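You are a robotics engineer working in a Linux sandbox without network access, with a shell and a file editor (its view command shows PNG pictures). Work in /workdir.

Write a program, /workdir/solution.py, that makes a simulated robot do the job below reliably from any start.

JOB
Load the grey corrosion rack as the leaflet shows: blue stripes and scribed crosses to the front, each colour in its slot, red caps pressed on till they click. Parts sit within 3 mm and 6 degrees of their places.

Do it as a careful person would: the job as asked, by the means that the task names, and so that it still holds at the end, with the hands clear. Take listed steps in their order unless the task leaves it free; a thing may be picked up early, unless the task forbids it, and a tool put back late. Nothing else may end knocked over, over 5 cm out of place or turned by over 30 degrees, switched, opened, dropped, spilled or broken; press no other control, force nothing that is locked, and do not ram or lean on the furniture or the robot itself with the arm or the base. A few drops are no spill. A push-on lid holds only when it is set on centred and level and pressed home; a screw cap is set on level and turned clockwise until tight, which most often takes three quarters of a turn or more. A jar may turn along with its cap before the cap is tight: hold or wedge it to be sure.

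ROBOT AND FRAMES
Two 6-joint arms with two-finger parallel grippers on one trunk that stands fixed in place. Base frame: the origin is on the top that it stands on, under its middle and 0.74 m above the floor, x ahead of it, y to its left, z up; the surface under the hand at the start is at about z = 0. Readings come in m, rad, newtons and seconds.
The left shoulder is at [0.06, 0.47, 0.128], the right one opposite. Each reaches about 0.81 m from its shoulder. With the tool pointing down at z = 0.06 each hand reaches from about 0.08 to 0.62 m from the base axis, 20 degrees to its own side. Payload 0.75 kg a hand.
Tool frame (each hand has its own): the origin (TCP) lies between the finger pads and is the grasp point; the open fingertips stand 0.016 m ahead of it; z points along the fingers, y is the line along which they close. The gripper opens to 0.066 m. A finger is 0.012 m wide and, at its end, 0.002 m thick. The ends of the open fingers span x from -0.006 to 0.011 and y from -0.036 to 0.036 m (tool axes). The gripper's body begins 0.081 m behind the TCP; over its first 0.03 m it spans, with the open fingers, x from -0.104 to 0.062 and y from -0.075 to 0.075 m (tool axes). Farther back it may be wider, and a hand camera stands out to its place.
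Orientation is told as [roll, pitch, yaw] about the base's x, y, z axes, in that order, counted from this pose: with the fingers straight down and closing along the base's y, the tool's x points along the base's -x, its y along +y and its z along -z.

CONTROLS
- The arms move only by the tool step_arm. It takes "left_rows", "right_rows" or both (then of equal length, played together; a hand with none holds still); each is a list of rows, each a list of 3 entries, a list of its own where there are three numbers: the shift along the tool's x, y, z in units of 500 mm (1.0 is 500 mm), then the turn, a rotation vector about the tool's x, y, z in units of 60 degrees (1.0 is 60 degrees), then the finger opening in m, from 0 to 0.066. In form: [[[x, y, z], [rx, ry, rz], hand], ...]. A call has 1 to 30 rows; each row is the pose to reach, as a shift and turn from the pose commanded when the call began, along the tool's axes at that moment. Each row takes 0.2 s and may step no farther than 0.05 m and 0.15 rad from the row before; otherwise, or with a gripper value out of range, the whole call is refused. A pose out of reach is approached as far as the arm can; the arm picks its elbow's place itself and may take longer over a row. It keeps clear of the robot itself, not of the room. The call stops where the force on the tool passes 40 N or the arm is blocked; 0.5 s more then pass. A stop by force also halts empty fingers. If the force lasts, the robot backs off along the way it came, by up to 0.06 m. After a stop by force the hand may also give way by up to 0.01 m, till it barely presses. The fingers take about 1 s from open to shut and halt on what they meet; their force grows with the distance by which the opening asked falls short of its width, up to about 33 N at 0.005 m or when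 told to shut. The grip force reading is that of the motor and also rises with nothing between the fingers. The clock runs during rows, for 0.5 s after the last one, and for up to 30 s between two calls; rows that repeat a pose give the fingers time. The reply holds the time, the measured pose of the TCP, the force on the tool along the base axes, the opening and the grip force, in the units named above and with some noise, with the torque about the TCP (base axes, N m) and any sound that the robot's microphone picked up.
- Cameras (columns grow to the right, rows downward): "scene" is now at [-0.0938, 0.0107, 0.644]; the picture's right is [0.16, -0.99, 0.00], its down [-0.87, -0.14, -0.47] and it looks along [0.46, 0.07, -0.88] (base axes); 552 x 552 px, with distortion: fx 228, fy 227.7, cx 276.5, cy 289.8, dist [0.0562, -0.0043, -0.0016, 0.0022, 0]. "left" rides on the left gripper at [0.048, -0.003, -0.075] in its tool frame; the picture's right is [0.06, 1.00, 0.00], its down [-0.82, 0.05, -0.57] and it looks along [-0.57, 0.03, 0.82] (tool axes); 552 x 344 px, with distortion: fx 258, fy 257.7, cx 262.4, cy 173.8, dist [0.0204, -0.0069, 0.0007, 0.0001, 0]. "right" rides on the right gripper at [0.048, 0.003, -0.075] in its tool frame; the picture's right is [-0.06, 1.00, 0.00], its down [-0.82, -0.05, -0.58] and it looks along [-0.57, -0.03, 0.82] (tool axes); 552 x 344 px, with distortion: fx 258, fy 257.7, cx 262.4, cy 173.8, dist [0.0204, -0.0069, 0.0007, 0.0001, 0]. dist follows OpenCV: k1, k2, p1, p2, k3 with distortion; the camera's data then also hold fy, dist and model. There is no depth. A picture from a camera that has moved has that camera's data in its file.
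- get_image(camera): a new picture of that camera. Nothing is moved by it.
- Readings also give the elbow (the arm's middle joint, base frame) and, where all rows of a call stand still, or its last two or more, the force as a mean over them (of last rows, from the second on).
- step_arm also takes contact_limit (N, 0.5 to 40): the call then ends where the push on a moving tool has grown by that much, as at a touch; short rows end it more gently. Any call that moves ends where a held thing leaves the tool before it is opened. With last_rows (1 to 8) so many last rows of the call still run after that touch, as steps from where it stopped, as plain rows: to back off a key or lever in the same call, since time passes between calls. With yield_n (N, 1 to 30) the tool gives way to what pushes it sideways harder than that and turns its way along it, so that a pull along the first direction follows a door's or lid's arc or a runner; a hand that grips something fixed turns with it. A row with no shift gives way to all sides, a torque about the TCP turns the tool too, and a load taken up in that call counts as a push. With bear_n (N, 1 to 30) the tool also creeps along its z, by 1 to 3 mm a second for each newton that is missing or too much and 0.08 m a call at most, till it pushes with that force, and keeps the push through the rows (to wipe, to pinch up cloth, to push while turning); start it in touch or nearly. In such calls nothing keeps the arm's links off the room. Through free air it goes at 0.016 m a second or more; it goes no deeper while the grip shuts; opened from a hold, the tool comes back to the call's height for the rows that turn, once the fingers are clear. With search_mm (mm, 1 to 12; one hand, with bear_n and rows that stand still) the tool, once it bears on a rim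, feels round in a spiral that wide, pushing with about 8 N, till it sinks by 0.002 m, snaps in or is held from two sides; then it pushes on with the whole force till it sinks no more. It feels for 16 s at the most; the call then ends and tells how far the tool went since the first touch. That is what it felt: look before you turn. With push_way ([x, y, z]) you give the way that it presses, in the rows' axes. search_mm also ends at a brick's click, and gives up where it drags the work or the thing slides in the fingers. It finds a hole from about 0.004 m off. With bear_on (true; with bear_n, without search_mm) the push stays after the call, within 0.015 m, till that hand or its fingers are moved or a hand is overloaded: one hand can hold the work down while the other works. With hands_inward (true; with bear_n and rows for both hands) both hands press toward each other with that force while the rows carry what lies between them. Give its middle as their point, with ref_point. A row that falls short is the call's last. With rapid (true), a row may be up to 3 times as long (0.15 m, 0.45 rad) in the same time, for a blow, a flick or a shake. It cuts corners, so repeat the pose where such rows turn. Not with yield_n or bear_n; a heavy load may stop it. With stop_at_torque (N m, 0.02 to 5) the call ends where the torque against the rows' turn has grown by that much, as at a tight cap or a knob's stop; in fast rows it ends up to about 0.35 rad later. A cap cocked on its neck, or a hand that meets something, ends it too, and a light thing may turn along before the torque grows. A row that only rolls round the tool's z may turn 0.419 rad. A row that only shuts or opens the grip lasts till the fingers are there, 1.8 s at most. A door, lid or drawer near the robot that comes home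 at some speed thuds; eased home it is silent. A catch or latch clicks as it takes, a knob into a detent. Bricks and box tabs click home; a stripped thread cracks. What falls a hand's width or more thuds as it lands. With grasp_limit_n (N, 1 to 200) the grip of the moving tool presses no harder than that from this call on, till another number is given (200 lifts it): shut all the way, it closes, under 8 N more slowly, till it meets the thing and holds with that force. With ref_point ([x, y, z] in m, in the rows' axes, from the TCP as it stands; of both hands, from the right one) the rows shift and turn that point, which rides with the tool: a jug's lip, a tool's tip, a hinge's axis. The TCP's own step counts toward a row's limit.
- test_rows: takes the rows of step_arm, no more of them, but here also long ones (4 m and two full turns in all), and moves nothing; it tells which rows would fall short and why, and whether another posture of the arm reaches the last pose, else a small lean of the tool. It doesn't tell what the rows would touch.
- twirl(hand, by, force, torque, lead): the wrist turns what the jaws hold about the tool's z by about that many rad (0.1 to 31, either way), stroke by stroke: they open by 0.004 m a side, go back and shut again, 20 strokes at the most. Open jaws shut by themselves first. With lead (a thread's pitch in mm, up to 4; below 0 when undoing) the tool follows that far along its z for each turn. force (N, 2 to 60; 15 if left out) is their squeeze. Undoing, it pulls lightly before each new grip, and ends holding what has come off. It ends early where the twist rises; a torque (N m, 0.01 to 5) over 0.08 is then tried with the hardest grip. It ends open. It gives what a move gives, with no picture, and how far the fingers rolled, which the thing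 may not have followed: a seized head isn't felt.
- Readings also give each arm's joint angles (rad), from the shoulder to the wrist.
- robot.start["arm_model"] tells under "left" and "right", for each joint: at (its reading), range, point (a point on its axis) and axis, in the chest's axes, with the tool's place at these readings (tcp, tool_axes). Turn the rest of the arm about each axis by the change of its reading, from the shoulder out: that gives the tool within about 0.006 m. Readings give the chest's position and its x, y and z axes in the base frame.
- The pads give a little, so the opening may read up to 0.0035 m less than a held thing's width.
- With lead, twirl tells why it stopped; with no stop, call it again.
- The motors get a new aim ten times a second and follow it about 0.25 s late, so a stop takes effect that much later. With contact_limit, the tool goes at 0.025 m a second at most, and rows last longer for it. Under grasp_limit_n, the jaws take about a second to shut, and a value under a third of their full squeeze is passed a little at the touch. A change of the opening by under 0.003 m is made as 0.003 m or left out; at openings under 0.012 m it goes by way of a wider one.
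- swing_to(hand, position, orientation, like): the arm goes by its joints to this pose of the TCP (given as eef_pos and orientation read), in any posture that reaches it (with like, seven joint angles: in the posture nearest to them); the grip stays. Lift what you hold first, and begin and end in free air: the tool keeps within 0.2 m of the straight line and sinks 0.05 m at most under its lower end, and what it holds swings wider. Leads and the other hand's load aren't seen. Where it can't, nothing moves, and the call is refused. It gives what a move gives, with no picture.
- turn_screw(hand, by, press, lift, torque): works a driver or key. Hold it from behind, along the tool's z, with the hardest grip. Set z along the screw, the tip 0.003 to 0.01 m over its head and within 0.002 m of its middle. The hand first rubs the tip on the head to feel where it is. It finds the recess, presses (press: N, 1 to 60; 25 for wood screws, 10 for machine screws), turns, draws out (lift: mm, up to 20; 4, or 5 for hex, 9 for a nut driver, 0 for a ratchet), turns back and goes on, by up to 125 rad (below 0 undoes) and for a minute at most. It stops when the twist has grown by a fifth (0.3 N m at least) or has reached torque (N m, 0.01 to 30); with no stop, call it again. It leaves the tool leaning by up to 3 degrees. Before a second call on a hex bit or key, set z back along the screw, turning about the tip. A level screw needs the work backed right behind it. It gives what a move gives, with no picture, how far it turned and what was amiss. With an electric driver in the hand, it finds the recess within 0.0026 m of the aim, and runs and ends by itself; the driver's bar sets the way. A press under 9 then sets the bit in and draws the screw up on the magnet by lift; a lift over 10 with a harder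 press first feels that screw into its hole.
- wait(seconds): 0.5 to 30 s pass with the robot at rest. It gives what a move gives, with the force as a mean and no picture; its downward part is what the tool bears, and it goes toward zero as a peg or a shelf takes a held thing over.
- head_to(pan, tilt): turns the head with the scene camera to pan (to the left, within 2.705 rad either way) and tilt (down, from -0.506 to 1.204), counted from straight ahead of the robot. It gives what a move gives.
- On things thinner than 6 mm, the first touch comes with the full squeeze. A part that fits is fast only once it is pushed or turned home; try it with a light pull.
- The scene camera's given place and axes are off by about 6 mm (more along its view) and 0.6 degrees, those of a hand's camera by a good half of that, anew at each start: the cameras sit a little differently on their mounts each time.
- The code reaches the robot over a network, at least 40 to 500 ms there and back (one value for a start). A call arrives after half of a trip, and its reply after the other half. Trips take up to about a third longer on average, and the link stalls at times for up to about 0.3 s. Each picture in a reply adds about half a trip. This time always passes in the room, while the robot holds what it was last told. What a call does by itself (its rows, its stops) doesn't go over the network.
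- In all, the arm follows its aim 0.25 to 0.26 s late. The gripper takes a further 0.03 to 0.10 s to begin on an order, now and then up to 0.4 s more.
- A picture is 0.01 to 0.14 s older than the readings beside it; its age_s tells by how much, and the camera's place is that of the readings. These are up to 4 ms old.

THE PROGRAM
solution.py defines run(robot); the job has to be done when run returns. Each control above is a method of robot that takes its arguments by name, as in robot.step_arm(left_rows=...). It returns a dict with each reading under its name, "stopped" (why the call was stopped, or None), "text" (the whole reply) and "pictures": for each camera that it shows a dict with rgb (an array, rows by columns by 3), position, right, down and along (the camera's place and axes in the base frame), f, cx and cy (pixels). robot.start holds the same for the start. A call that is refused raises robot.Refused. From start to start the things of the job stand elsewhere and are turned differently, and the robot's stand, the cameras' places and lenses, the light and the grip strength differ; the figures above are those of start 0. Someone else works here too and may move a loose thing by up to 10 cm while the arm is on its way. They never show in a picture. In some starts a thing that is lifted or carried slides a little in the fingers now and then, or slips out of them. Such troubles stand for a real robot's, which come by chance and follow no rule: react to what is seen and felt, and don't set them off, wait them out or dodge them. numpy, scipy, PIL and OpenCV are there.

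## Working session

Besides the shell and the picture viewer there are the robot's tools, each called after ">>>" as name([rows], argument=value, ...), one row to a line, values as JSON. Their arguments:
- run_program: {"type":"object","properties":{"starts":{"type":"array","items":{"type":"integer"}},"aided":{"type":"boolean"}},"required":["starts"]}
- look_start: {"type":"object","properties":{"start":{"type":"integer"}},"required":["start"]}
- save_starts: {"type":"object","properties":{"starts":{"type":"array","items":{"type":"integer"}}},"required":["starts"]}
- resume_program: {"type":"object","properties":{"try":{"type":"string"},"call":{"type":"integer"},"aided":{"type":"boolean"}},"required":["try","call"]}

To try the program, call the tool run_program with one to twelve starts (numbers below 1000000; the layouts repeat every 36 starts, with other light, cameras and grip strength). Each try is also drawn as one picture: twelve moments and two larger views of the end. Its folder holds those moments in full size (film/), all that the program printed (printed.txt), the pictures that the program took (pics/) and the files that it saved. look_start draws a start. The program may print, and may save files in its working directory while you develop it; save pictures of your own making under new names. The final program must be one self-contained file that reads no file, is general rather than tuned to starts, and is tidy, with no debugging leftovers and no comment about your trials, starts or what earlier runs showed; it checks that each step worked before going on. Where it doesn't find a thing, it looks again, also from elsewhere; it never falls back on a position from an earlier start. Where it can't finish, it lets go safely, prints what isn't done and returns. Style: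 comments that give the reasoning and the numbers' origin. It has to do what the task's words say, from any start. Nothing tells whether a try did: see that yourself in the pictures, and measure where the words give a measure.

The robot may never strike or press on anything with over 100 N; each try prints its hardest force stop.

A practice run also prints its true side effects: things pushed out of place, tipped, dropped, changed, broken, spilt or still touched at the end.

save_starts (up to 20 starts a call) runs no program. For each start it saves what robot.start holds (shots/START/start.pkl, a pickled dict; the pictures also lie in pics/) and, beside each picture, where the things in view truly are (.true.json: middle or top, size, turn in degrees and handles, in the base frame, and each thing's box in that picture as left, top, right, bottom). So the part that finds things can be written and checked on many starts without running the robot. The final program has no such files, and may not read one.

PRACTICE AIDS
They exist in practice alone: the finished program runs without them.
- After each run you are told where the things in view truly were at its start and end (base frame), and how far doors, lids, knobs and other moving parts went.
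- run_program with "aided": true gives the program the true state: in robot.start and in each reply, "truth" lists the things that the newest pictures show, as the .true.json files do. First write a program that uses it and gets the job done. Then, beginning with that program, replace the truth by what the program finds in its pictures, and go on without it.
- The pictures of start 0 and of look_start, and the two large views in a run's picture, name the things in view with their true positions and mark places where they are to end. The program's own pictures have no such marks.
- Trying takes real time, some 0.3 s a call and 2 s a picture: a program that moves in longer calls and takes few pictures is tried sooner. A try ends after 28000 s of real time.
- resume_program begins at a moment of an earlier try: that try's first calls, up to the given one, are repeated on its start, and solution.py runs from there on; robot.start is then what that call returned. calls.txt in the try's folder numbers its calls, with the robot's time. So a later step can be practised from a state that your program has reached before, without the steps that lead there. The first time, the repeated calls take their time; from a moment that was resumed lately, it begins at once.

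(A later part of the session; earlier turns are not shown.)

```bash
cd /workdir && cat src/p4* src/p5*
```

```text
from p3_things import *


# ----------------------------------------------------------------------------------------------
# Pictures: colours, and fitting the models' edges to them
# ----------------------------------------------------------------------------------------------

PANEL_COLOURS = ("red", "yellow", "green", "black")


def ramp(x, low, high):
    return np.clip((x - low) / (high - low), 0, 1)


class View:
    def __init__(self, picture):
        self.height, self.width = picture["rgb"].shape[:2]
        self.focal = np.array([picture["f"], picture.get("fy", picture["f"])])
        self.centre = np.array([picture["cx"], picture["cy"]])
        self.distortion = np.array(picture.get("dist", np.zeros(5)), float)
        U, _, V = np.linalg.svd(np.c_[picture["right"], picture["down"], picture["along"]])
        self.T = pose(U @ V, picture["position"])
        self.rgb = cv2.GaussianBlur(picture["rgb"].astype(np.float32), (0, 0), 0.7)
        self.dx = cv2.Sobel(self.rgb, -1, 1, 0, scale=1 / 8)
        self.dy = cv2.Sobel(self.rgb, -1, 0, 1, scale=1 / 8)
        self.free = np.ones((self.height, self.width), bool)
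        self.colours, self.layers = {}, {}
        self.limbs = []             # parts of the other arm, which may hide things
        self.mount = None           # a hand camera's nominal place in the tool frame

    @property
    def eye(self):
        return self.T[:3, 3]

    def pixels(self, points):
        """Pixels of points given in the camera's frame."""
        x, y = np.clip(points[:, :2] / points[:, 2:].clip(1e-3), -2, 2).T
        k1, k2, p1, p2, k3 = self.distortion
        r = x * x + y * y
        gain = 1 + r * (k1 + r * (k2 + r * k3))
        return np.stack([x * gain + 2 * p1 * x * y + p2 * (r + 2 * x * x),
                         y * gain + 2 * p2 * x * y + p1 * (r + 2 * y * y)], 1) * self.focal + self.centre

    def project(self, points):
        return self.pixels(apply(inv(self.T), np.reshape(points, (-1, 3))))

    def rays(self, uv):
        K = np.array([[self.focal[0], 0, self.centre[0]], [0, self.focal[1], self.centre[1]], UP])
        xy = cv2.undistortPoints(np.array(uv, float).reshape(-1, 1, 2), K, self.distortion)[:, 0]
        return np.c_[xy, np.ones(len(xy))] @ self.T[:3, :3].T

    def on_level(self, uv, z):
        """Where the pixels' rays meet the level z."""
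        rays = self.rays(uv)
        return self.eye + rays * (z - self.eye[2]) / rays[:, 2:].clip(None, -1e-3)

    def lookup(self, image, uv):
        u, v = np.round(uv[..., 0]).astype(int), np.round(uv[..., 1]).astype(int)
        return image[v.clip(0, self.height - 1), u.clip(0, self.width - 1)]

    def sees(self, uv, border=2):
        inside = (uv >= border) & (uv < (self.width - 1 - border, self.height - 1 - border))
        return inside.all(-1) & self.lookup(self.free, uv)

    def paint(self, hulls, grow=0):
        """Mask of the convex bodies with these corner points."""
        mask = np.zeros((self.height, self.width), np.uint8)
        for corners in hulls:
            points = apply(inv(self.T), corners)
            if points[:, 2].max() > 0.01:
                outline = cv2.convexHull(np.round(self.pixels(points) * 8).astype(np.int32))
                cv2.fillConvexPoly(mask, outline, 1, shift=3)
        if grow:
            mask = cv2.dilate(mask, cv2.getStructuringElement(cv2.MORPH_ELLIPSE, (2 * grow + 1,) * 2))
        return mask > 0

    def covered_by(self, things, grow=0):
        return self.paint([apply(t.T, hull) for t in things for hull in t.shape.hulls], grow)

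    def without(self, things):
        """This picture with the things blanked out."""
        view = copy(self)
        view.free, view.layers = self.free & ~self.covered_by(things, 1), {}
        return view

    def mask_fingers(self, tcp, gap, grow):
        hulls = []
        for side in (1, -1):
            sections = [[(x, side * (gap / 2 + y), s[0]) for x in s[1:3] for y in s[3:5]]
                        for s in FINGER * MM]
            hulls += [apply(tcp, a + b) for a, b in zip(sections, sections[1:])]
        self.free = ~self.paint(hulls, grow)

    def set_colours(self, table):
        """Colours are judged as ratios to the table's, which takes out cast and exposure.
        The bounds lie between the clusters that the things' pixels form in these ratios."""
        r, g, b = np.moveaxis(np.log((self.rgb + 4) / (table + 4)), -1, 0).astype(np.float32)
        u, v, light = r - g, g - b, np.log((self.rgb.sum(-1) + 12) / (table.sum() + 12))
        c = self.colours
        c["red"] = ramp(u, 0.25, 0.65) * ramp(0.45 * u - v, -0.1, 0.05)
        c["orange"] = ramp(u - 0.2 * v, 0.27, 0.4) * ramp(v - 0.45 * u, 0, 0.15) * ramp(u + v, 0.7, 1.1)
        c["yellow"] = ramp(v, 0.5, 0.9) * ramp(-u, -0.5, -0.38)
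        c["green"] = ramp(-u, 0.15, 0.45) * ramp(v, 0, 0.15)
        c["blue"] = ramp(-v, 0.22, 0.4)
        c["black"] = ramp(-light, 0.8, 1.2) * ramp(-np.hypot(u, v), -0.35, -0.2)
        c["grey"] = ramp(-v, 0.025, 0.07) * ramp(-light, 0.08, 0.25) * ramp(light, -1.5, -1.2)
        c["cream"] = ramp(u + v, 0.06, 0.12) * ramp(-u - v, -0.4, -0.3) * ramp(light, -0.3, -0.1)
        c["white"] = ramp(light, -0.1, 0.4)
        c["bright"] = ramp(light, 0.12, 0.28)
        c["panel"] = np.max([c[name] for name in PANEL_COLOURS], 0)
        c["wood or panel"] = np.maximum(c["panel"], ramp(u + v, 0.2, 0.4) * ramp(-light, 0.2, 0.5))

    def edges_of(self, thing, others):
        """The thing's edge points that show: in the base frame, as pixels, and their normals."""
        T = thing.T
        points, tangents = thing.shape.edges(apply(inv(T), self.eye))
        points, tangents = apply(T, points), tangents @ T[:3, :3].T
        uv = self.project(points)
        shown = self.sees(uv) & ((points - self.eye) @ self.T[:3, 2] > 0.02)
        way = thing.middle - self.eye
        reach = thing.shape.radius / np.linalg.norm(way)
        for other in {thing, *others, *self.limbs}:
            to_other = other.middle - self.eye
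            if angle(way, to_other) < 1.5 * (reach + other.shape.radius / np.linalg.norm(to_other)):
                back = inv(other.T)
                shown[shown] = ~other.shape.hides(apply(back, points[shown]), apply(back, self.eye))
        along = self.project(points[shown] + tangents[shown] * 1e-4) - uv[shown]
        along /= np.linalg.norm(along, axis=1, keepdims=True) + 1e-12
        return points[shown], uv[shown], along[:, ::-1] * (1, -1)

    def unexplained(self, things):
        """Mask of the sharp edges that none of the things accounts for."""
        flat = [t for t in things if t.kind in (RACK, TRAY)]
        known = self.covered_by([t for t in things + self.limbs if t not in flat], 3).astype(np.uint8)
        for thing in flat:
            for spot in self.edges_of(thing, things)[1]:
                cv2.circle(known, tuple(spot.astype(int).tolist()), 5, 1, -1)
        sharp = (np.sqrt((self.dx ** 2 + self.dy ** 2).mean(-1)) > 5) & (known == 0)
        return cv2.morphologyEx(sharp.astype(np.uint8), cv2.MORPH_CLOSE, np.ones((5, 5))) > 0

    def match(self, uv, normals, reach):
        """For each edge point: how far along its normal the picture's edge lies, and a weight."""
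        offsets = np.arange(-reach - 1, reach + 1.01, 0.5)
        spots = uv[:, None] + offsets[:, None] * normals[:, None]
        slope = 0
        for k in (-1, 0, 1):
            grid = (spots + k * normals[:, None, ::-1] * (1, -1)).astype(np.float32)
            for image, n in ((self.dx, normals[:, None, :1]), (self.dy, normals[:, None, 1:])):
                slope = slope + cv2.remap(image, grid, None, cv2.INTER_LINEAR) * n / 3
        slope = np.sqrt((slope ** 2).mean(-1)) * self.sees(spots, 1)
        before, mid, after = slope[:, :-2], slope[:, 1:-1], slope[:, 2:]
        peak = (mid >= before) & (mid > after) & (before > 0) & (after > 0)
        best = (peak * mid / (mid + 6) * np.exp(-(offsets[1:-1] / reach) ** 2)).argmax(1)
        peak, a, b, c = (x[np.arange(len(best)), best] for x in (peak, before, mid, after))
        miss = offsets[best + 1] + 0.25 * (a - c) / np.minimum(a - 2 * b + c, -1e-6)
        # The grain gives slopes of up to about 1.5 grey levels a pixel.
        return miss * peak, peak * (b > 1.5) * b * b / (b * b + 9)

    def evidence(self, colour, blur):
        """Four images for correlation: edge direction (doubled angle) and the colour's slope."""
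        if (colour, blur) not in self.layers:
            power = (self.dx ** 2 + self.dy ** 2).mean(-1) + 1e-6
            weight = 1 / ((np.sqrt(power) + 3) * np.sqrt(power))
            layers = [(self.dx ** 2 - self.dy ** 2).mean(-1) * weight,
                      (2 * self.dx * self.dy).mean(-1) * weight]
            for order in ((1, 0), (0, 1)):
                layers.append(cv2.Sobel(self.colours[colour], cv2.CV_32F, *order, scale=3 / 8)
                              if colour else 0 * weight)
            image = np.dstack(layers).astype(np.float32) * self.free[..., None]
            self.layers[colour, blur] = cv2.GaussianBlur(image, (0, 0), blur) * np.float32(blur ** 0.5)
        return self.layers[colour, blur]

    def best_shift(self, group, others, reach):
        """The shift in the picture that lays the group's edges best on it, and a score."""
        found = [self.edges_of(thing, others) for thing in group]
        uv, normals = np.vstack([f[1] for f in found]), np.vstack([f[2] for f in found])
        if len(uv) < 8:
            return 0.0, np.zeros(2)
        # On the outline, the thing's colour has to grow towards the inside.
        mask = self.covered_by(group).astype(np.float32)
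        inward = self.lookup(mask, uv + 2 * normals) - self.lookup(mask, uv - 2 * normals)
        nx, ny = normals.T
        spots = np.round(uv).astype(int)
        low, size = spots.min(0), np.ptp(spots, axis=0) + 1
        kernel = np.zeros((size[1], size[0], 4), np.float32)
        np.add.at(kernel, tuple((spots - low).T[::-1]),
                  np.c_[nx * nx - ny * ny, 2 * nx * ny, inward * nx, inward * ny] / (len(uv) + 10))
        image = self.evidence(group[0].colour, int(1 + size.max() / 130))
        image = cv2.copyMakeBorder(image, *[reach] * 4, cv2.BORDER_CONSTANT)
        window = image[low[1]:low[1] + size[1] + 2 * reach, low[0]:low[0] + size[0] + 2 * reach]
        _, score, _, spot = cv2.minMaxLoc(cv2.matchTemplate(window, kernel, cv2.TM_CCORR))
        return score, np.array(spot, float) - reach


def search(view, group, others, reach, yaws=(0,)):
    """Slide and turn the group's first thing on its level to where it fits the picture best."""
    thing = group[0]
    start, middle = thing.T, thing.middle
    pixels = int(np.clip(reach * view.focal[0] / np.linalg.norm(middle - view.eye), 3, 120))
    results = []
    for yaw in yaws:
        thing.T = at(*middle, yaw) @ at(*-middle) @ start
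        score, shift = view.best_shift(group, others, pixels)
        step = view.on_level(view.project(middle) + shift, middle[2])[0] - middle
        results.append((score, shifted(thing.T, step)))
    score, thing.T = max(results, key=lambda result: result[0])
    return score


def fit(views, group, others, frame, spread, reaches=(4, 3, 2, 1.5, 1.5), expected=None):
    """Move the group's first thing till the edges lie on those in the pictures (Gauss-Newton,
    with outliers weighted down). It is expected at `expected`, give or take `spread` in the axes
    of `frame`. Returns the share of the edge points that were found, and the information matrix."""
    thing = group[0]
    expected = thing.T if expected is None else expected
    x = difference(frame, thing.T @ inv(expected) @ frame)
    prior = np.diag(1 / np.array(spread) ** 2)
    share, information = 0.0, prior * 0
    for reach in reaches:
        rows, misses, weights = [], [], []
        for view in views:
            for member in group:
                points, uv, normals = view.edges_of(member, others)
                if len(points):
                    miss, weight = view.match(uv, normals, reach)
                    moves = [nudged(frame, step) @ inv(frame) for step in np.eye(6) * 1e-5]
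                    rows.append(np.array([((view.project(apply(move, points)) - uv) * normals).sum(1)
                                          for move in moves]).T / 1e-5)
                    misses.append(miss)
                    weights.append(weight)
        if not rows:
            return 0.0, prior * 0
        J, miss, weight = np.vstack(rows), np.concatenate(misses), np.concatenate(weights)
        step = np.zeros(6)
        for k in range(5):
            scale = max(reach / (2 + k), 0.5)
            # Neighbouring points share their errors, so each counts for less than one.
            w = 0.3 * weight / (1 + ((miss - J @ step) / scale) ** 2) ** 2 / scale ** 2
            information = J.T @ (J * w[:, None])
            step = np.linalg.solve(information + prior, J.T @ (w * miss) - prior @ x)
        x += step
        thing.T = nudged(frame, x) @ inv(frame) @ expected
        share = ((weight > 0.25) & (np.abs(miss - J @ step) < 1)).sum() / (len(miss) + 5)
    return share, information
from p4_vision import *


# ----------------------------------------------------------------------------------------------
# Finding things in one picture
# ----------------------------------------------------------------------------------------------

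TABLE_LOW, TABLE_HIGH = np.array([-0.1, -0.7]), np.array([0.85, 0.7])     # the part that is searched
ON_LEVEL = (0.02, 0.02, 0.3 * MM, 0.002, 0.002, 0.3)       # free to slide and turn, but resting


def on_table(points):
    return ((points[..., :2] > TABLE_LOW) & (points[..., :2] < TABLE_HIGH)).all(-1)


def support(things, point):
    """The flat thing under this point (None for the table), and the height of its top."""
    for thing in things:
        top = {RACK: RACK_TOP, TRAY: TRAY_TOP}.get(thing.kind)
        if top and np.all(np.abs(apply(inv(thing.T), point)[:2]) < thing.shape.boxes[0][1, :2]):
            return thing, top * MM
    return None, 0.0


def group_of(thing, things):
    """The thing, with those that sit in it so snugly that their edges show its place too."""
    snug = {STAND: PANEL, RACK: BAR}.get(thing.kind)
    return [thing] + [t for t in things if t.carrier is thing and t.seat and t.kind is snug]


def blobs(view, mask, kind):
    """Middles of the patches in the mask that could be a thing of this kind, largest first."""
    joined = cv2.morphologyEx((mask & view.free).astype(np.uint8), cv2.MORPH_CLOSE, np.ones((3, 3)))
    _, _, stats, centres = cv2.connectedComponentsWithStats(joined)
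    height = apply(kind.rests[0], kind.shape.middle)[2]
    sides = np.sort(np.ptp(kind.shape.corners, axis=0))
    found = []
    for area, uv in zip(stats[1:, cv2.CC_STAT_AREA], centres[1:]):
        point = view.on_level(uv, height)[0]
        scale = view.focal[0] / ((point - view.eye) @ view.T[:3, 2])
        if on_table(point) and 0.08 < area / (sides[1] * sides[2] * scale ** 2) < 5:
            found.append((area, tuple(uv)))
    return [np.array(uv) for _, uv in sorted(found, reverse=True)]


def coverage(view, thing, others):
    """How much of the thing's outline in the picture is filled with its colour."""
    if thing.colour is None:
        return 0.5
    points = np.vstack([apply(thing.T, hull.mean(0) + share * (hull - hull.mean(0)))
                        for hull in thing.shape.hulls for share in (0.2, 0.45, 0.7)])
    shown = view.sees(view.project(points))
    for other in others + view.limbs:
        if other is not thing and other is not thing.carrier:
            back = inv(other.T)
            shown &= ~other.shape.hides(apply(back, points), apply(back, view.eye))
    return view.lookup(view.colours[thing.colour], view.project(points))[shown].sum() / (shown.sum() + 1)


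def plausibility(view, thing, others):
    """Less than 1 if little of the thing shows, or if it would be stuck in another."""
    edges = len(thing.shape.edges(apply(inv(thing.T), view.eye))[0])
    skin = apply(thing.T, thing.kind.skin)
    stuck = any(other.shape.distance(apply(inv(other.T), skin)).min() < -4 * MM - other.doubt / 2
                for other in others if other.carrier is not thing)
    return min(1, len(view.edges_of(thing, others)[0]) / (0.3 * edges)) * (0.4 if stuck else 1)


def recognise(view, thing, things, uv, reach):
    """Try each way in which the thing can rest near this pixel; keep the best, return its score."""
    kind, group = thing.kind, group_of(thing, things)
    others = [t for t in things if t is not thing]
    step, results = (10 if kind.shape.radius > 0.1 else 20) * DEG, []
    for rest in kind.rests:
        middle = apply(rest, kind.shape.middle)
        carrier, level = support(others, view.on_level(uv, middle[2] + 0.01)[0])
        if kind in (RACK, TRAY, STAND, LEAFLET):
            carrier, level = None, 0.0
        point = view.on_level(uv, middle[2] + level)[0]
        upright, trials = kind.turned and abs(rest[2, 2]) > 0.9, []
        for yaw in [0] if upright else np.arange(-kind.swivel * DEG, kind.swivel * DEG, step):
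            thing.put(at(*point, yaw) @ at(*-middle) @ rest, carrier)
            trials.append((search(view, group, others, reach), thing.T))
        for _, T in sorted(trials, key=lambda trial: -trial[0])[:4]:
            thing.put(T, carrier)
            search(view, group, others, reach / 3, [0] if upright else np.linspace(-step, step, 5) / 2)
            score = fit([view], group, others, at(*thing.middle), ON_LEVEL)[0] / 2
            score = (score + view.best_shift(group, others, 1)[0]) * plausibility(view, thing, others)
            # From afar, a standing funnel looks much like one that lies a little farther off.
            results.append((score * (1.15 if upright and kind is FUNNEL else 1), thing.T, carrier))
    score, T, carrier = max(results, key=lambda result: result[0])
    thing.put(T, carrier)
    return score


def discover(view, thing, things, tries=3):
    """Look for the thing at the largest patches of its colour, with all that could be taken for it
    blanked out. Returns a score, pose and carrier for each patch, the best first."""
    alike = {CAP: (FUNNEL, PANEL), BAR: (TRAY,), PANEL: (CAP, FUNNEL, STAND)}.get(thing.kind, ())
    others = [t for t in things if t is not thing and t.carrier is not thing]
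    known = [t for t in others if t.kind in (thing.kind, LEAFLET, *alike)]
    if thing.colour:
        mask = view.colours["bright" if thing.kind is BAR else thing.colour] > (0.3 if thing.kind is CAP else 0.5)
    else:
        mask = view.unexplained(others)
    mask &= ~view.covered_by(known + [Thing(MOUNTS, STANDING)], 2)
    view, results = view.without(known), []
    for uv in blobs(view, mask, thing.kind)[:tries]:
        score = recognise(view, thing, things, uv, max(0.6 * thing.shape.radius, 0.012))
        results.append((score, thing.T, thing.carrier))
    return sorted(results, key=lambda result: -result[0])


def sample(view, image, thing, points, others):
    """Mean of the image at those points of the thing (mm) that show; nan if too few do."""
    points = apply(thing.T, np.array(points) * MM)
    uv = view.project(points)
    shown = view.sees(uv)
    for other in others:
        back = inv(other.T)
        shown &= ~other.shape.hides(apply(back, points), apply(back, view.eye))
    return view.lookup(image, uv)[shown].mean(0) if shown.mean() > 0.3 else np.nan


def read_stripe(view, bar, others):
    """Turn the bar's frame so that the blue stripe is at its front. The stripe is 1.5 mm thick
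    and reaches the top, so from behind it still shows as a blue line."""
    blue = cv2.dilate(view.colours["blue"], np.ones((3, 3)))
    front, back = (np.nanmax([0] + [sample(view, blue, bar, [(x, y, z) for y in range(-100, 101, 5)], others)
                                    for z in (13, 22)]) for x in (-16, 16))
    if back > front:
        bar.T = bar.T @ at(0.8 * MM, yaw=np.pi)
    return abs(front - back) > 0.15


def read_panel(view, panel, others):
    """Read the panel's colour, and turn its frame so that the cross is at its front. The cross
    is the only thing on a panel that has much blue in it."""
    x = np.sign(apply(inv(panel.T), view.eye)[0])
    plain = [(x, y, z) for y, z in product((-4, 0, 4), (60, 65, 70))]
    plain += [(x, y, z) for y, z in product((-20, -16, 16, 20), (42, 45, 48))]
    cross = [(x, 0.73 * s * d, 46.5 + d) for s, d in product((1, -1), range(-16, 17, 2))]
    shares = [sample(view, view.colours[name], panel, plain, others) for name in PANEL_COLOURS]
    blue = cv2.dilate(view.rgb[..., 2], np.ones((3, 3)))
    contrast = sample(view, blue, panel, cross, others) / sample(view, blue, panel, plain, others)
    face_on = abs(unit(view.eye - panel.middle) @ panel.T[:3, 0])
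    if not (np.max(shares) > 0.4 and contrast > 0 and face_on > 0.25):
        return False
    panel.colour = PANEL_COLOURS[np.argmax(shares)]
    if (contrast > 1.25) != (x < 0):
        panel.T = panel.T @ at(yaw=np.pi)
    return True
```

```bash
cd /workdir && cat src/p6*
```

```text
from p5_find import *


# ----------------------------------------------------------------------------------------------
# Planning: grasps, postures and ways that keep clear of everything
# ----------------------------------------------------------------------------------------------

# Least room kept round the fingers and round the rest of the arm in slow, straight moves, and
# round everything on the way between places. The arm follows a straight line to about 1.5 mm.
FINGER_ROOM, BODY_ROOM, TRAVEL_ROOM = 1.5 * MM, 4 * MM, 18 * MM
APPROACH = 0.06         # the open hand comes and goes this far along its own axis
HOVER = 0.022           # a part is measured this far above the mouth of its seat
CEILING = 0.36          # high enough to carry anything over the loaded rack
CAMERA = np.array([0.048, 0, -0.075])
SIGHT = np.array([-np.sin(20 * DEG), 0, np.cos(20 * DEG)])     # the fingers hide least this way

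HARDEST = 18.0          # a comfortable plan costs 0 to 4; one dearer than this is not tried

# A way to hold a kind: its width there, the squeeze (N), the points of it that may lie between the
# pads (y, z), how far beyond the TCP, the room on each side of it for the open fingers, the hand's
# slant against its axis, the headings of that slant and the hand's spins (degrees), and a cost.
# Earlier choices are preferred.
Grip = namedtuple("Grip", "width force points depths plays slants headings spins cost",
                  defaults=[range(0, 91, 15), [0], [0, 180], 0.0])
GRIPS = {
    ROD: [Grip(12, 25, [(0, 64), (0, 52)], [4, 12], [9, 4])],
    CAP: [Grip(15, 16, [(0, 11)], [7, 10, 13], [7, 3.5]),
          Grip(20, 12, [(0, 10)], [11, 13], [6, 3], [90], spins=[90, -90], cost=4)],       # by its ends
    TUBE: [Grip(24, 20, [(0, 80), (0, 60)], [4, 8], [9, 4])],
    FUNNEL: [Grip(54, 12, [(0, 67)], [2, 9], [6], range(0, 76, 15)),
             Grip(8, 15, [(0, 23)], [9, 12], [8, 4], [75, 90, 105], cost=4)],              # by its spout
    BAR: [Grip(31, 33, [(0, 13), (30, 13), (-30, 13)], [6, 10], [9, 4], [0, 10, 20, 30, 40, 48], [90, -90])],
    PANEL: [Grip(2, 33, [(0, 62), (12, 62), (-12, 62)], [4, 10], [13, 7], range(0, 51, 10), [90, -90]),
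            Grip(50, 25, [(0, 62), (0, 52)], [12], [7, 4], [90, 75, 60], [0, 180], cost=5)],   # by its edges
}
# Masses (kg), from how far the arm sinks under them; the other parts are too light to matter.
MASS = {ROD: 0.03, TUBE: 0.02, BAR: 0.17, PANEL: 0.02}

Grasp = namedtuple("Grasp", "cost local opening grip")      # local: the thing in the tool frame
Station = namedtuple("Station", "cost q place")             # where the fingers close or open
Plan = namedtuple("Plan", "cost arm thing grasp pick seat put")


class Room:
    """The things as obstacles, as they stand at this moment."""

    def __init__(self, things, floor=0.0):
        self.things, self.floor = things, floor
        self.backs = [inv(thing.T) for thing in things]
        corners = [apply(thing.T, thing.shape.corners) for thing in things]
        self.low = np.array([c.min(0) - thing.doubt for c, thing in zip(corners, things)])
        self.high = np.array([c.max(0) + thing.doubt for c, thing in zip(corners, things)])

    def gap(self, points, most):
        """The least distance of the points from anything, if under `most`."""
        least = min(most, points[:, 2].min() - self.floor)
        low, high = self.low - most, self.high + most
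        for k in np.flatnonzero(((low < points.max(0)) & (high > points.min(0))).all(1)):
            near, thing = points[((points > low[k]) & (points < high[k])).all(1)], self.things[k]
            if len(near):
                least = min(least, thing.shape.distance(apply(self.backs[k], near)).min() - thing.doubt)
        return least

    def spare(self, arm, q, opening, most, held=None):
        """How much more than the least room the arm has at q; below 0 if too little."""
        parts = arm_parts(arm, q, opening)[:4]
        if held:
            parts.append((held.kind, parts[2][1] @ held.local))
        for (kind, T), room in zip(parts, (FINGER_ROOM, FINGER_ROOM, BODY_ROOM, BODY_ROOM, 0)):
            most = self.gap(apply(T, kind.skin), most + room) - room
            if most < 0:
                break
        return most

    def free(self, arm, q):
        return self.spare(arm, q, arm.gap, TRAVEL_ROOM, arm.held) > TRAVEL_ROOM - 1e-6

    def allows(self, arm, a, b):
        """Is the straight way in joint space free? It is tried about every 4 cm."""
        count = int(np.abs(b - a) @ (0.6, 0.6, 0.45, 0.2, 0.25, 0.15) / 0.04) + 3
        return all(self.free(arm, q) for q in np.linspace(a, b, count)[1:-1])

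    def hidden(self, points, eye):
        return np.any([thing.shape.hides(apply(back, points), apply(back, eye))
                       for thing, back in zip(self.things, self.backs)], 0)


def strain(q):
    """Cost of a posture: a stretched or folded elbow and a straight wrist make fine moves hard."""
    if q[2] < 0.55 or abs(q[4]) < 0.2:
        return np.inf
    over = np.array([(1.0 - q[2]) / 0.3, (q[2] - 2.6) / 0.15, (0.45 - abs(q[4])) / 0.15,
                     (q[4] - 2.0) / 0.15]).clip(0)
    return over @ over + 0.15 * q[3] ** 2 + 0.05 * q[5] ** 2 + 1.0 * (q[4] < 0)


def step_up(arm, q, drift=(0, 0, 0)):
    """The posture one rung above q, drawn in where the arm would be stretched, or None."""
    T = shifted(arm.true_pose(q), UP * 0.025 + drift)
    wrist = apply(T, (0, 0, -WRIST_TO_TCP)) - shoulder(arm.hand)
    beyond = np.hypot(*wrist[:2]) - np.sqrt(max(0.592 ** 2 - wrist[2] ** 2, 0))
    T = shifted(T, -np.clip(beyond, 0, 0.03) * unit(wrist * (1, 1, 0)))
    return next((n for n in arm.solutions(T, 0.03) if np.abs(n - q).max() < 0.5 and abs(n[4]) > 0.12), None)


def ladder(arm, q, room=None):
    """Postures that lead up from q, edging away from what is in the way. They may start in a
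    tight place, but do not make it tighter."""
    spare = lambda n: room.spare(arm, n, arm.gap, TRAVEL_ROOM, arm.held) if room else TRAVEL_ROOM
    rungs, spares = [q], [spare(q)]
    while arm.true_pose(rungs[-1])[2, 3] < CEILING:
        options = []
        for drift in [np.zeros(3)] + [rot_z(a * DEG)[:, 0] * 0.02 for a in range(0, 360, 45)]:
            n = step_up(arm, rungs[-1], drift)
            if n is not None:
                options.append((min(spare(n), spare((n + rungs[-1]) / 2) + 4 * MM) - 0.1 * np.linalg.norm(drift), n))
                if not drift.any() and options[0][0] >= min(TRAVEL_ROOM - 1e-6, spares[-1] - 0.5 * MM):
                    break
        if not options or max(o[0] for o in options) < min(spares[0], 2 * MM) - 3 * MM:
            break
        rungs.append(max(options, key=lambda option: option[0])[1])
        spares.append(spare(rungs[-1]))
    return rungs


def crossing(arm, start, goal, room):
    """Postures that lead up from the start, across as low as is free, and down to the goal. An
    empty hand crosses above the loose parts if it can, in case one of them has been moved."""
    ladders = [ladder(arm, q, room) for q in (start, goal)]
    above = copy(room)
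    for above.floor in [room.floor] if arm.held else [max(room.floor, 0.07), room.floor]:
        ends = [[rungs[:k + 1] for k, q in enumerate(rungs) if above.free(arm, q)] for rungs in ladders]
        for up, down in sorted(product(*ends), key=lambda pair: len(pair[0]) + len(pair[1])):
            if above.allows(arm, up[-1], down[-1]):
                return up[1:] + down[::-1]
    return None


def escapes(arm, room):
    """Short straight moves that give a hand in a tight place more room, as postures."""
    now = room.spare(arm, arm.q, arm.gap, TRAVEL_ROOM, arm.held)
    for way in (-arm.T[:3, 2], unit(UP - arm.T[:3, 2]), UP, unit(shoulder(arm.hand) + UP * 0.3 - arm.T[:3, 3])):
        path = [arm.q]
        for distance in (0.01, 0.02, 0.035, 0.05, 0.07):
            path += [q for q in arm.solutions(shifted(arm.T, way * distance), 0.03)
                     if np.abs(q - path[-1]).max() < 0.5][:1]
        spare = [room.spare(arm, q, arm.gap, TRAVEL_ROOM, arm.held) for q in path[1:]]
        if len(spare) == 5 and min(spare) > min(now, 0) - 1 * MM and spare[-1] > now:
            yield path[1:]


def route(arm, goal, room):
    """A free way to the goal; if need be, the hand turns at a place high before its shoulder."""
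    corners = crossing(arm, arm.q, goal, room)
    for turn in (0.4, -0.2, 0.9):
        if corners is None:
            way = -turn * SIDE[arm.hand]
            via = arm.solutions(tool_pose(apply(at(*shoulder(arm.hand), way), (0.3, 0, 0.22)), way, 0.6))[0]
            first = crossing(arm, arm.q, np.r_[via[:5], arm.q[5]], room)
            second = first and crossing(arm, np.r_[via[:5], goal[5]], goal, room)
            if second and room.allows(arm, first[-1], np.r_[via[:5], goal[5]]):
                corners = first + [np.r_[via[:5], goal[5]]] + second
    return corners


def viewpoints(arm, point, distances, tilts, spins=(0,)):
    """Postures from which the hand's camera looks at the point, each with the camera's place."""
    ahead = heading(point - shoulder(arm.hand))
    for distance, tilt, turn, spin in product(distances, tilts, range(-180, 180, 30), spins):
        R = tool_pose(point, ahead + turn * DEG, tilt * DEG, spin * DEG)[:3, :3]
        eye = point - distance * R @ SIGHT
        for q in arm.solutions(pose(R, eye - R @ CAMERA)):
            if strain(q) < 2 and q[4] > 0 and abs(q[3]) < 1.6:
                yield q, eye


def grasps(thing):
    """All ways to hold the thing, with a cost for slant and for the later choices."""
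    found = []
    for grip in GRIPS[thing.kind]:
        numbered = map(enumerate, (grip.points, grip.depths, grip.plays))
        for ((a, (y, z)), (b, depth), (c, play)), slant, spin in product(product(*numbered), grip.slants, grip.spins):
            cost = grip.cost + ((slant - grip.slants[0]) / 40) ** 2 + 0.4 * (spin * slant > 0)
            for way in grip.headings[:1 + (slant > 0)]:
                tool = tool_pose((0, y * MM, z * MM), way * DEG, slant * DEG, spin * DEG)
                local = at(PAD_MIDDLE_X, 0, depth * MM) @ inv(tool)
                if thing.shape.distance(apply(inv(local), HAND.skin)).min() > BODY_ROOM:
                    found.append(Grasp(cost + 1.5 * (a > 0) + 0.4 * b + c, local, (grip.width + 2 * play) * MM, grip))
    return sorted(found, key=lambda grasp: grasp.cost)


def turns(kind, base, place):
    """The place, with a round thing turned in all ways that leave the fingers closing level."""
    if not kind.turned:
        return [place]
    upright = abs((base @ place.local)[2, 2]) > 0.9
    return [place._replace(local=place.local @ at(yaw=a * DEG)) for a in range(0, 360, 15 if upright else 180)]


def way_out(T, depth):
    """The direction in which a thing at T comes free."""
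    return T[:3, 2] if depth else UP


def stations(arm, grasp, base, places):
    found, back = [], inv(grasp.local)
    for place in places:
        tool = base @ place.local @ back
        if tool[2, 2] < 0.1:
            found += [Station(strain(q) + place.cost, q, place) for q in arm.solutions(tool)]
    return sorted((s for s in found if s.cost < np.inf), key=lambda s: s.cost)


def tightness(arm, grasp, base, station, room):
    """Cost for the lack of room at a station and on the straight ways into and out of it."""
    T = base @ station.place.local
    tool, spare = T @ inv(grasp.local), 8 * MM
    out = way_out(T, station.place.depth) * (station.place.depth + HOVER)
    for step, shares in ((-APPROACH * tool[:3, 2], (0, 0.15, 0.35, 0.65, 1)), (out, (0.3, 0.65, 1))):
        q = station.q
        for share in shares:
            found = [n for n in arm.solutions(shifted(tool, share * step), 0.05)
                     if np.abs(n - q).max() < 0.6 and n[2] > 0.45 and abs(n[4]) > 0.15]
            if not found:
                return np.inf
            q = found[0]
            spare = room.spare(arm, q, grasp.opening, spare)
            if spare < 0:
                return np.inf
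    return 2.5 * (1 - spare / (8 * MM)) ** 2


class Moves:
    """Plans for moving one thing. What is found out for a grasp at one seat serves for all plans."""

    def __init__(self, arms, thing, obstacles):
        self.thing, self.room = thing, Room([t for t in obstacles if t is not thing])
        self.here = Seat(thing.kind, thing, STANDING, thing.seat.home.depth / MM if thing.seat else 0)
        self.choices = list(product(grasps(thing), arms))
        self.in_hand = [(arm.grasp._replace(cost=0.0, local=thing.local), arm) for arm in arms if arm.held is thing]
        self.reached, self.best = {}, {}

    def reach(self, grasp, arm, seat, taking):
        """The postures for taking the thing from the seat or putting it there, room apart."""
        key = id(grasp), arm, seat, taking
        if key not in self.reached:
            base = seat.pose(STANDING)
            places = [p for place in ([seat.home] if taking else seat.entries) for p in turns(seat.kind, base, place)]
            self.reached[key] = stations(arm, grasp, base, places)
        return self.reached[key]

    def station(self, grasp, arm, seat, taking):
        """The cheapest of these postures with the room counted in, or None."""
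        key = id(grasp), arm, seat, taking
        if key not in self.best:
            best = Station(HARDEST, None, None)
            for station in self.reach(grasp, arm, seat, taking):
                if station.cost < best.cost:
                    cost = station.cost + tightness(arm, grasp, seat.pose(STANDING), station, self.room)
                    best = station._replace(cost=cost) if cost < best.cost else best
            self.best[key] = best if best.place else None
        return self.best[key]

    def can_take(self):
        return bool(self.in_hand) or any(self.station(*choice, self.here, True) for choice in self.choices)

    def plan(self, seat, limit, source=None):
        """The cheapest way under `limit` to bring the thing to the seat, or None. It is taken from
        the seat `source` if that is given, else from where it is, which may be in a hand."""
        held, best = self.in_hand and not source, None
        ends = [(seat, False)] if held else [(seat, False), (source, True)] if source else [(self.here, True), (seat, False)]
        for grasp, arm in self.in_hand if held else self.choices:
            cost = grasp.cost + 2.0 * sum(a is arm and s is seat and np.allclose(local, grasp.local, atol=0.05)
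                                          for a, local, s in self.thing.failures)
            if cost >= limit or not all(self.reach(grasp, arm, *end) for end in ends):
                continue
            if cost + sum(self.reach(grasp, arm, *end)[0].cost for end in ends) < limit and all(
                    self.station(grasp, arm, *end) for end in ends):
                chosen = {end[1]: self.station(grasp, arm, *end) for end in ends}
                cost += sum(station.cost for station in chosen.values())
                if cost < limit:
                    best, limit = Plan(cost, arm, self.thing, grasp, chosen.get(True), seat, chosen[False]), cost
        return best
```

```bash
cd /workdir && cat src/p7*
```

```text
from p6_plan import *


# ----------------------------------------------------------------------------------------------
# The bench: what is known of it, and how the robot looks at it and moves over it
# ----------------------------------------------------------------------------------------------

FOUND = 0.45            # share of a model's edge points that must lie on edges in the picture
SURE = 0.65             # score of recognise(): true finds reach 0.8 to 2, chance ones about 0.4
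SCENE_DOUBT = 8 * MM    # the scene camera has 3 mm a pixel, and is corrected on the rack alone
TALLEST = 0.12          # a tube in the tray
# Expected size of the errors of an arm: joint offsets, flex, camera mount, base.
ERROR_SPREAD = np.r_[[0.03] * 6, np.array([1, 1, 2, 10, 10, 1]) * 1e-3, [3 * MM] * 3, [0.006] * 3, [1 * MM] * 3]


def spread(shift, turn):
    return np.r_[np.broadcast_to(shift, 3) * MM, np.broadcast_to(turn, 3) * DEG]


class Bench:
    def __init__(self, robot):
        self.robot = robot
        self.arms = [Arm(robot, hand) for hand in SIDE]
        self.things, self.mounts = [], Thing(MOUNTS, STANDING)
        self.lost = []          # things that are not where they were thought to be
        self.missing = []       # and those that could not be found again
        self.floor = TALLEST    # while some thing's place is unknown, the hands keep above this
        self.scene_error = np.zeros(6)
        self.table_colour = {}
        self.sources = []       # the seats in which the parts come

    def all(self, kind):
        return [thing for thing in self.things if thing.kind is kind]

    def other(self, arm):
        return self.arms[arm is self.arms[0]]

    def resting(self):
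        return [t for t in self.things if not isinstance(t.carrier, Arm)]

    def obstacles(self):
        return self.resting() + [self.mounts]

    # ---- moving ------------------------------------------------------------------------------

    def room(self, arm, *others):
        """What the arm has to keep clear of, with the other arm also in these postures."""
        other = self.other(arm)
        limbs = [part for q in (other.q, *others) for part in body(other, q)]
        return Room(self.obstacles() + limbs + [other.held] * bool(other.held), self.floor)

    def travel(self, arm, goal):
        if np.abs(goal - arm.q).max() < 0.02:
            return
        room = self.room(arm)
        corners = route(arm, goal, room)
        if corners is None:
            arm.follow(next(escapes(arm, room), [arm.q]), rest=False)
            corners = route(arm, goal, room)
        if corners is None:
            raise Trouble(f"the {arm.hand} arm has no free way")
        arm.glide(corners)

    def park(self, *arms):
        """Out of the scene camera's view of the things, and above them all."""
        for arm in arms or sorted(self.arms, key=lambda a: -a.T[1, 3] * SIDE[a.hand]):
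            self.travel(arm, arm.solutions(tool_pose((0.25, 0.55 * SIDE[arm.hand], 0.28)))[0])

    def face(self, arm, points, distances, elevation, ways=(), busy=(), stay=0.0):
        """Bring the hand's camera to where it sees the points, looking down at about that angle
        and towards one of these headings. The other arm is going to be in the postures `busy`."""
        other = self.other(arm)
        middle, room = points.mean(0), self.room(arm, *ladder(other, other.q)[::-3], *busy)
        sight = Room([t for t in self.obstacles() if t.kind is not MOUNTS]
                     + [part for q in busy[-1:] or [None] for part in body(other, q)])
        options = [(strain(q) + 0.3 * np.abs(q - arm.q).sum(), q, eye)
                   for q, eye in viewpoints(arm, middle, distances, range(-10, 50, 12), (0, 60, -60))]
        eye = apply(arm.T, CAMERA)
        if stay and angle(middle - eye, arm.T[:3, :3] @ SIGHT) < 0.25 and np.linalg.norm(middle - eye) < 1.2 * max(distances):
            options.append((-stay, arm.q, eye))
        ranked = []
        for cost, q, eye in options:
            cost += ((np.pi / 2 - angle(eye - middle, UP) - elevation * DEG) / 0.25) ** 2
            cost += 10 * np.linalg.norm(eye - middle)
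            cost += 6 * min([1 - np.cos(heading(middle - eye) - way) for way in ways], default=0)
            ranked.append((cost, q, eye))
        best, limit = None, np.inf
        for cost, q, eye in sorted(ranked, key=lambda option: option[0]):
            if cost >= limit:
                break
            if room.spare(arm, q, arm.gap, TRAVEL_ROOM + 5 * MM, arm.held) > TRAVEL_ROOM:
                cost += 10 * sight.hidden(points, eye).mean()
                best, limit = (q, cost) if cost < limit else (best, limit)
        if best is not None:
            self.travel(arm, best)
        return best is not None

    # ---- pictures ----------------------------------------------------------------------------

    def view(self, arm=None):
        """A picture from the arm's camera, or the scene camera, with the camera's true place."""
        name = arm.hand if arm else "scene"
        view = View(self.robot.get_image(camera=name)["pictures"][name])
        limbs = [part for other in self.arms if other is not arm for part in body(other)]
        if arm:
            view.mount = inv(forward(arm.hand, arm.q)) @ view.T
            view.T = nudged(arm.T @ view.mount, arm.errors[12:18])
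            view.mask_fingers(arm.T, arm.gap, 2)
            view.limbs = limbs
        else:
            view.T = nudged(view.T, self.scene_error)
            view.free = ~view.covered_by(limbs, 4)
        uv = np.mgrid[0:view.width:8, 0:view.height:8].reshape(2, -1).T
        x, y, _ = view.on_level(uv, 0).T
        bare = (view.sees(uv) & (0.1 < x) & (x < 0.7) & (np.abs(y) < 0.5)
                & ~view.lookup(view.covered_by(self.things + limbs, 6), uv))
        if bare.sum() > 60 or name not in self.table_colour:
            self.table_colour[name] = np.median(view.lookup(view.rgb, uv[bare] if bare.any() else uv), 0)
        view.set_colours(self.table_colour[name])
        return view

    def align(self, view, base, spread):
        """Correct the camera's place so that the base shows where it is known to be."""
        T = base.T
        fit([view], group_of(base, self.things), self.things, view.T, spread, (2, 1.5, 1.5))
        view.T = T @ inv(base.T) @ view.T
        base.T = T

    def confirm(self, views, thing, reach):
        """Find a resting thing within reach of where it is thought to be, or leave it there.
        Returns whether it was found, or None if too little of it would show."""
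        group, start = group_of(thing, self.things), thing.T
        shown = [sum(len(view.edges_of(t, self.things)[0]) for t in group) for view in views]
        view = views[np.argmax(shown)]
        if max(shown) < min(40, len(thing.shape.points) / 2):
            return None
        if reach > 3 * MM:
            swivel = np.clip(reach / thing.shape.radius, 0, 0.3)
            round_thing = thing.kind.turned and abs(start[2, 2]) > 0.9
            search(view, group, self.things, reach, [0] if round_thing else np.linspace(-swivel, swivel, 7))
        share = fit(views, group, self.things, at(*thing.middle), ON_LEVEL)[0]
        if share < FOUND or thing.kind in (CAP, FUNNEL, PANEL) and coverage(view, thing, self.things) < 0.25:
            thing.T = start
            return False
        thing.doubt = 0.005 * np.linalg.norm(thing.middle - view.eye)
        return True

    # ---- calibration -------------------------------------------------------------------------

    def calibration_postures(self, arm, count):
        """Views of the rack, each chosen to tell the most that the earlier ones have not told."""
        room, options = self.room(arm), []
        for q, _ in viewpoints(arm, self.rack.middle, (0.27, 0.33), (-20, 0, 20, 40), (0, 70, -70, 130, -130)):
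            if room.spare(arm, q, WIDE_OPEN, 0.04) > 0.025:
                camera = lambda e: nudged(arm.true_pose(q, e) @ at(*CAMERA), e[12:18])
                rack = lambda e: camera(e * 0) @ inv(camera(e)) @ self.rack.T
                J = np.array([difference(self.rack.T, rack(e)) for e in np.diag(ERROR_SPREAD) * 1e-3]) * 1e3
                J /= spread(0.5, 0.15)
                options.append((q, J @ J.T))
        known, chosen = np.eye(len(ERROR_SPREAD)), []
        while options and len(chosen) < count:
            q, gain = options.pop(np.argmax([np.linalg.slogdet(known + gain)[1] for _, gain in options]))
            known += gain
            chosen.append(q)
        return sorted(chosen, key=lambda q: q[5])

    def adjust(self, sightings, start):
        """The arms' errors and the rack's place that explain all sightings of the rack best
        (Gauss-Newton in units of the expected sizes; a sighting that is far out counts less)."""
        def unpack(x):
            return (start @ at(x[0] * 0.03, x[1] * 0.03, 0, x[2] * 0.05),
                    dict(zip(self.arms, x[3:].reshape(2, -1) * ERROR_SPREAD)))

        def misses(x):
            rack, errors = unpack(x)
            return np.concatenate([
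                weight @ difference(nudged(arm.true_pose(q, errors[arm]) @ mount, errors[arm][12:18]) @ seen, rack)
                for arm, q, mount, seen, weight in sightings])

        x, trust = np.zeros(3 + 2 * len(ERROR_SPREAD)), 1.0
        for _ in range(4):
            miss = misses(x)
            J = np.array([misses(x + step) - miss for step in np.eye(len(x)) * 1e-4]).T / 1e-4
            step = np.linalg.solve((J.T * trust) @ J + np.eye(len(x)), -(J.T * trust) @ miss - x)
            x += step
            trust = np.repeat(1 / (1 + ((miss + J @ step).reshape(-1, 6) ** 2).mean(1) / 4), 6)
        self.rack.T, errors = unpack(x)
        for arm in self.arms:
            arm.errors = errors[arm]
            arm.read(arm.reply)
        return misses(x).reshape(-1, 6)

    def sighting(self, arm, q, view):
        """The rack's pose in the camera's frame, and the weights for it, or None."""
        rack, expected = self.rack, self.rack.T
        view.T = nudged(arm.true_pose(q) @ view.mount, arm.errors[12:18])
        for yaw in (0, 4, -4, 8, -8):
            search(view, [rack], self.things, 0.06, np.array([yaw - 1, yaw + 1]) * DEG)
            share, information = fit([view], [rack], self.things, rack.T, spread(15, 4), (12, 9, 6, 4, 3, 2, 1.5, 1.5))
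            seen, rack.T = inv(view.T) @ rack.T, expected
            if share > 0.65:
                # The model of the arm is itself good to about 0.25 mm and 0.06 degrees.
                error = np.linalg.inv(information + np.eye(6)) + np.diag(spread(0.25, 0.06) ** 2)
                return arm, q, view.mount, seen, np.linalg.cholesky(np.linalg.inv(error)).T
        return None

    def calibrate(self):
        """The joints read up to 3 degrees off, but in a way that a few constants describe. These
        follow from looking at the rack in several postures."""
        start, sightings = self.rack.T, []
        for arm in self.arms:
            pending, count = [], len(sightings)
            for q in self.calibration_postures(arm, 7):
                corners = route(arm, q, self.room(arm))
                if corners:
                    arm.glide(corners)
                    arm.relax()
                    pending.append((arm.q, self.view(arm)))
            # Each sighting makes the others easier to find, so those that fail get a second turn.
            for _ in range(2):
                for q, view in list(pending):
                    found = self.sighting(arm, q, view)
                    if found:
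                        sightings.append(found)
                        pending = [entry for entry in pending if entry[1] is not view]
                        if len(sightings) - count in (1, 3):
                            self.adjust(sightings, start)
            if len(sightings) - count < 4:
                raise Trouble(f"the {arm.hand} camera saw too little of the rack")
            self.adjust(sightings, start)
            self.park(arm)
        self.rack.doubt = 1 * MM

    # ---- finding everything ------------------------------------------------------------------

    def add(self, kind, seat=None):
        thing = Thing(kind, STANDING)
        if seat:
            thing.put(seat.pose(), seat.carrier, seat)
            self.sources.append(seat)
        thing.doubt = SCENE_DOUBT
        self.things.append(thing)
        return thing

    def pick_out(self, view, thing):
        """Find the thing in a scene picture; if it does not show clearly, it counts as lost."""
        score, T, carrier = (discover(view, thing, self.things) or [(0, STANDING, None)])[0]
        thing.put(T, carrier)
        if score < SURE:
            self.lose(thing)
        return score

    def find_rack(self, view):
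        self.rack = self.add(RACK)
        if self.pick_out(view, self.rack) < SURE:
            raise Trouble("the rack is not to be seen")
        # The leaflet stands behind the rack; its middle is about 0.27 m back and 0.14 m up.
        leaflet = self.add(LEAFLET)
        recognise(view, leaflet, self.things, view.project(apply(self.rack.T, (0.27, 0, 0.14)))[0], 0.16)
        self.rack.doubt = leaflet.doubt = 0.02

    def find_parts(self, view):
        self.tray = self.add(TRAY)
        for kind, spots, rim in ((ROD, TRAY_RODS, 27.4), (TUBE, TRAY_TUBES, 24.6)):
            for xy in spots:
                self.add(kind, socket(kind, self.tray, xy, TRAY_TOP, rim))
        self.sources += [socket(FUNNEL, self.tray, xy, TRAY_TOP, 35) for xy in TRAY_FUNNELS]
        self.pick_out(view, self.tray)
        self.stand = self.add(STAND)
        for xy in product(STAND_ROWS, SLOT_Y):
            seat = self.add(PANEL, socket(PANEL, self.stand, xy, 13, 30)).seat
            seat.entries.append(seat.home._replace(local=seat.home.local @ at(yaw=np.pi)))
        self.pick_out(view, self.stand)
        for kind in (BAR, BAR, FUNNEL, FUNNEL, CAP, CAP):
            self.pick_out(view, self.add(kind))

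    def survey(self, tilt):
        self.things, self.lost, self.sources, self.floor = [], [], [], TALLEST
        self.scene_error = np.zeros(6)
        for arm in self.arms:
            arm.errors = np.zeros(len(ERROR_SPREAD))
            arm.anchor(arm.q)
        self.park()
        self.robot.head_to(pan=0.0, tilt=tilt)
        self.robot.wait(seconds=0.5)
        self.find_rack(self.view())
        seen = self.rack.T
        self.calibrate()
        true, self.rack.T, view = self.rack.T, seen, self.view()
        if not self.stayed(view, self.rack):
            raise Trouble("the rack was moved while the arms were measured on it")
        # Correct the scene camera by where the rack truly is (its errors: 6 mm and 0.6 degrees).
        nominal = view.T
        fit([view], [self.rack], self.things, view.T, spread(8, 0.8), (6, 4, 3, 2, 1.5, 1.5), true)
        view.T, self.rack.T = true @ inv(self.rack.T) @ view.T, true
        self.scene_error = difference(nominal, view.T)
        leaflet = self.all(LEAFLET)[0]
        if self.confirm([view], leaflet, 0.03):
            leaflet.doubt = SCENE_DOUBT
        self.find_parts(view)
        # The scene camera can put a funnel 0.1 m off, so the hands keep high till that is settled.
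        for funnel in self.all(FUNNEL):
            if funnel not in self.lost and not self.inspect(funnel):
                self.lose(funnel)
        self.floor = 0.0

    # ---- close looks -------------------------------------------------------------------------

    def update(self, view):
        """Improve the places of all things that show well in a close picture and need it."""
        for thing in self.resting():
            doubt = 0.005 * np.linalg.norm(thing.middle - view.eye)
            inside = view.sees(view.project(apply(thing.T, thing.shape.corners))).mean()
            if doubt < min(0.7 * thing.doubt, 2 * MM) and inside > 0.6 and thing.kind not in (PANEL, LEAFLET):
                self.recheck(view, thing)

    def recheck(self, view, thing):
        """Confirm a thing, and read from the picture what the scene camera could not tell."""
        reach = 2 * thing.doubt + 3 * MM
        if not thing.seat and (thing.kind is CAP or len(thing.kind.rests) > 1 and thing.doubt > SCENE_DOUBT):
            before = thing.T, thing.carrier
            if recognise(view, thing, self.things, view.project(thing.middle)[0], reach) < SURE:
                thing.put(*before)
                return False
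        elif thing.seat:
            reach = 4 * MM
        if not self.confirm([view], thing, reach):
            return False
        if thing.kind is BAR and not read_stripe(view, thing, self.things):
            thing.doubt = 3 * MM
            return False
        for panel in [t for t in group_of(thing, self.things) if t.kind is PANEL]:
            known = panel.seat and panel.colour != "panel"
            panel.doubt = thing.doubt if known or read_panel(view, panel, self.things) else 3 * MM
        return thing.doubt < 3 * MM

    def nearest_arm(self, point):
        return min(self.arms, key=lambda arm: np.linalg.norm(point - shoulder(arm.hand)) + 9 * bool(arm.held))

    def close_views(self, thing):
        """Close pictures of the thing from several sides, as many as are asked for."""
        arm = self.nearest_arm(thing.middle)
        upright = thing.kind is STAND or thing.kind is PANEL and thing.seat
        first = heading(thing.T[:3, 0] if upright else thing.middle - shoulder(arm.hand))
        distance = 0.17 + 0.6 * thing.shape.radius
        if not arm.held and arm.gap < WIDE_OPEN - 5 * MM and self.room(arm).spare(arm, arm.q, WIDE_OPEN, 1 * MM) > 0:
            arm.fingers(WIDE_OPEN)
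        for turn in (0, 0.7, -0.7):
            tops = apply(thing.T, thing.shape.corners)
            tops[:, 2] = tops[:, 2].max() + 2 * MM
            if self.face(arm, tops, (distance, distance + 0.05), 48 if upright else 60, [first + turn]):
                yield self.view(arm)

    def spot_nearby(self, view, thing):
        """A loose thing that is not where it was thought to be may still be in the picture."""
        before, middle = (thing.T, thing.carrier), thing.middle
        for score, T, carrier in discover(view, thing, self.things):
            thing.put(T, carrier)
            if score > SURE and np.linalg.norm(thing.middle - middle) < 0.15:
                thing.doubt = SCENE_DOUBT
                return
        thing.put(*before)

    def inspect(self, thing):
        """Look at the thing closely till its place is known well."""
        subject = thing.carrier if thing.kind is PANEL and thing.seat else thing
        for view in self.close_views(thing):
            if self.recheck(view, subject) and thing.doubt < 3 * MM:
                self.update(view)
                return True
            if thing.kind in (CAP, FUNNEL) and not thing.seat:
                self.spot_nearby(view, thing)
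        return False

    # ---- things that were moved or dropped ---------------------------------------------------

    def lose(self, thing):
        if thing not in self.lost:
            self.lost.append(thing)

    def drop(self, thing):
        """The thing has fallen somewhere."""
        thing.put(thing.T)
        self.things.remove(thing)
        self.lose(thing)

    def stayed(self, view, thing):
        """Does the scene picture allow that the thing is still in its place?"""
        T, doubt = thing.T, thing.doubt
        found = self.confirm([view], thing, 0)
        near = np.abs(apply(T, thing.shape.corners) - apply(thing.T, thing.shape.corners)).max() < SCENE_DOUBT
        thing.T, thing.doubt = T, doubt
        return found is None or found and near

    def relocate(self):
        """Look over the whole bench, then closely at each place where a lost thing may be."""
        self.floor = TALLEST
        self.park()
        view = self.view()
        for thing in self.resting():
            if not thing.seat and thing.kind is not LEAFLET and not self.stayed(view, thing):
                self.lose(thing)
        # Large things first: what stands on one has gone along with it.
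        for thing in sorted(self.lost, key=lambda t: -t.shape.radius):
            dropped = thing not in self.things
            self.things += [thing] * dropped
            if not self.track_down(view, thing, dropped):
                self.things = [t for t in self.things if thing not in (t, t.carrier)]
                self.missing.append(thing)
            self.lost.remove(thing)
        self.floor = 0.0

    def track_down(self, scene, thing, dropped):
        if not dropped and self.stayed(scene, thing) and self.inspect(thing):
            return True
        middle = thing.middle
        guesses = discover(scene, thing, self.things, 5)
        if thing.kind in (RACK, TRAY, STAND):
            score = recognise(scene, thing, self.things, scene.project(middle)[0], 0.12)
            guesses.append((score, thing.T, None))
        if self.try_guesses(thing, guesses):
            return True
        for step in [(0, 0), (0.1, 0), (-0.1, 0), (0, 0.13), (0, -0.13), (-0.1, 0.13), (-0.1, -0.13)]:
            spot = np.r_[middle[:2] + step, 0.03]
            arm = self.nearest_arm(spot)
            if self.face(arm, spot[None], (0.26, 0.32), 65):
                if self.try_guesses(thing, discover(self.view(arm), thing, self.things, 5)):
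                    return True
        return False

    def try_guesses(self, thing, guesses):
        for score, T, carrier in sorted(guesses, key=lambda guess: -guess[0])[:3]:
            thing.put(T, carrier)
            thing.doubt = 1.5 * SCENE_DOUBT
            if score > 0.7 * SURE and self.inspect(thing):
                return True
        return False
```

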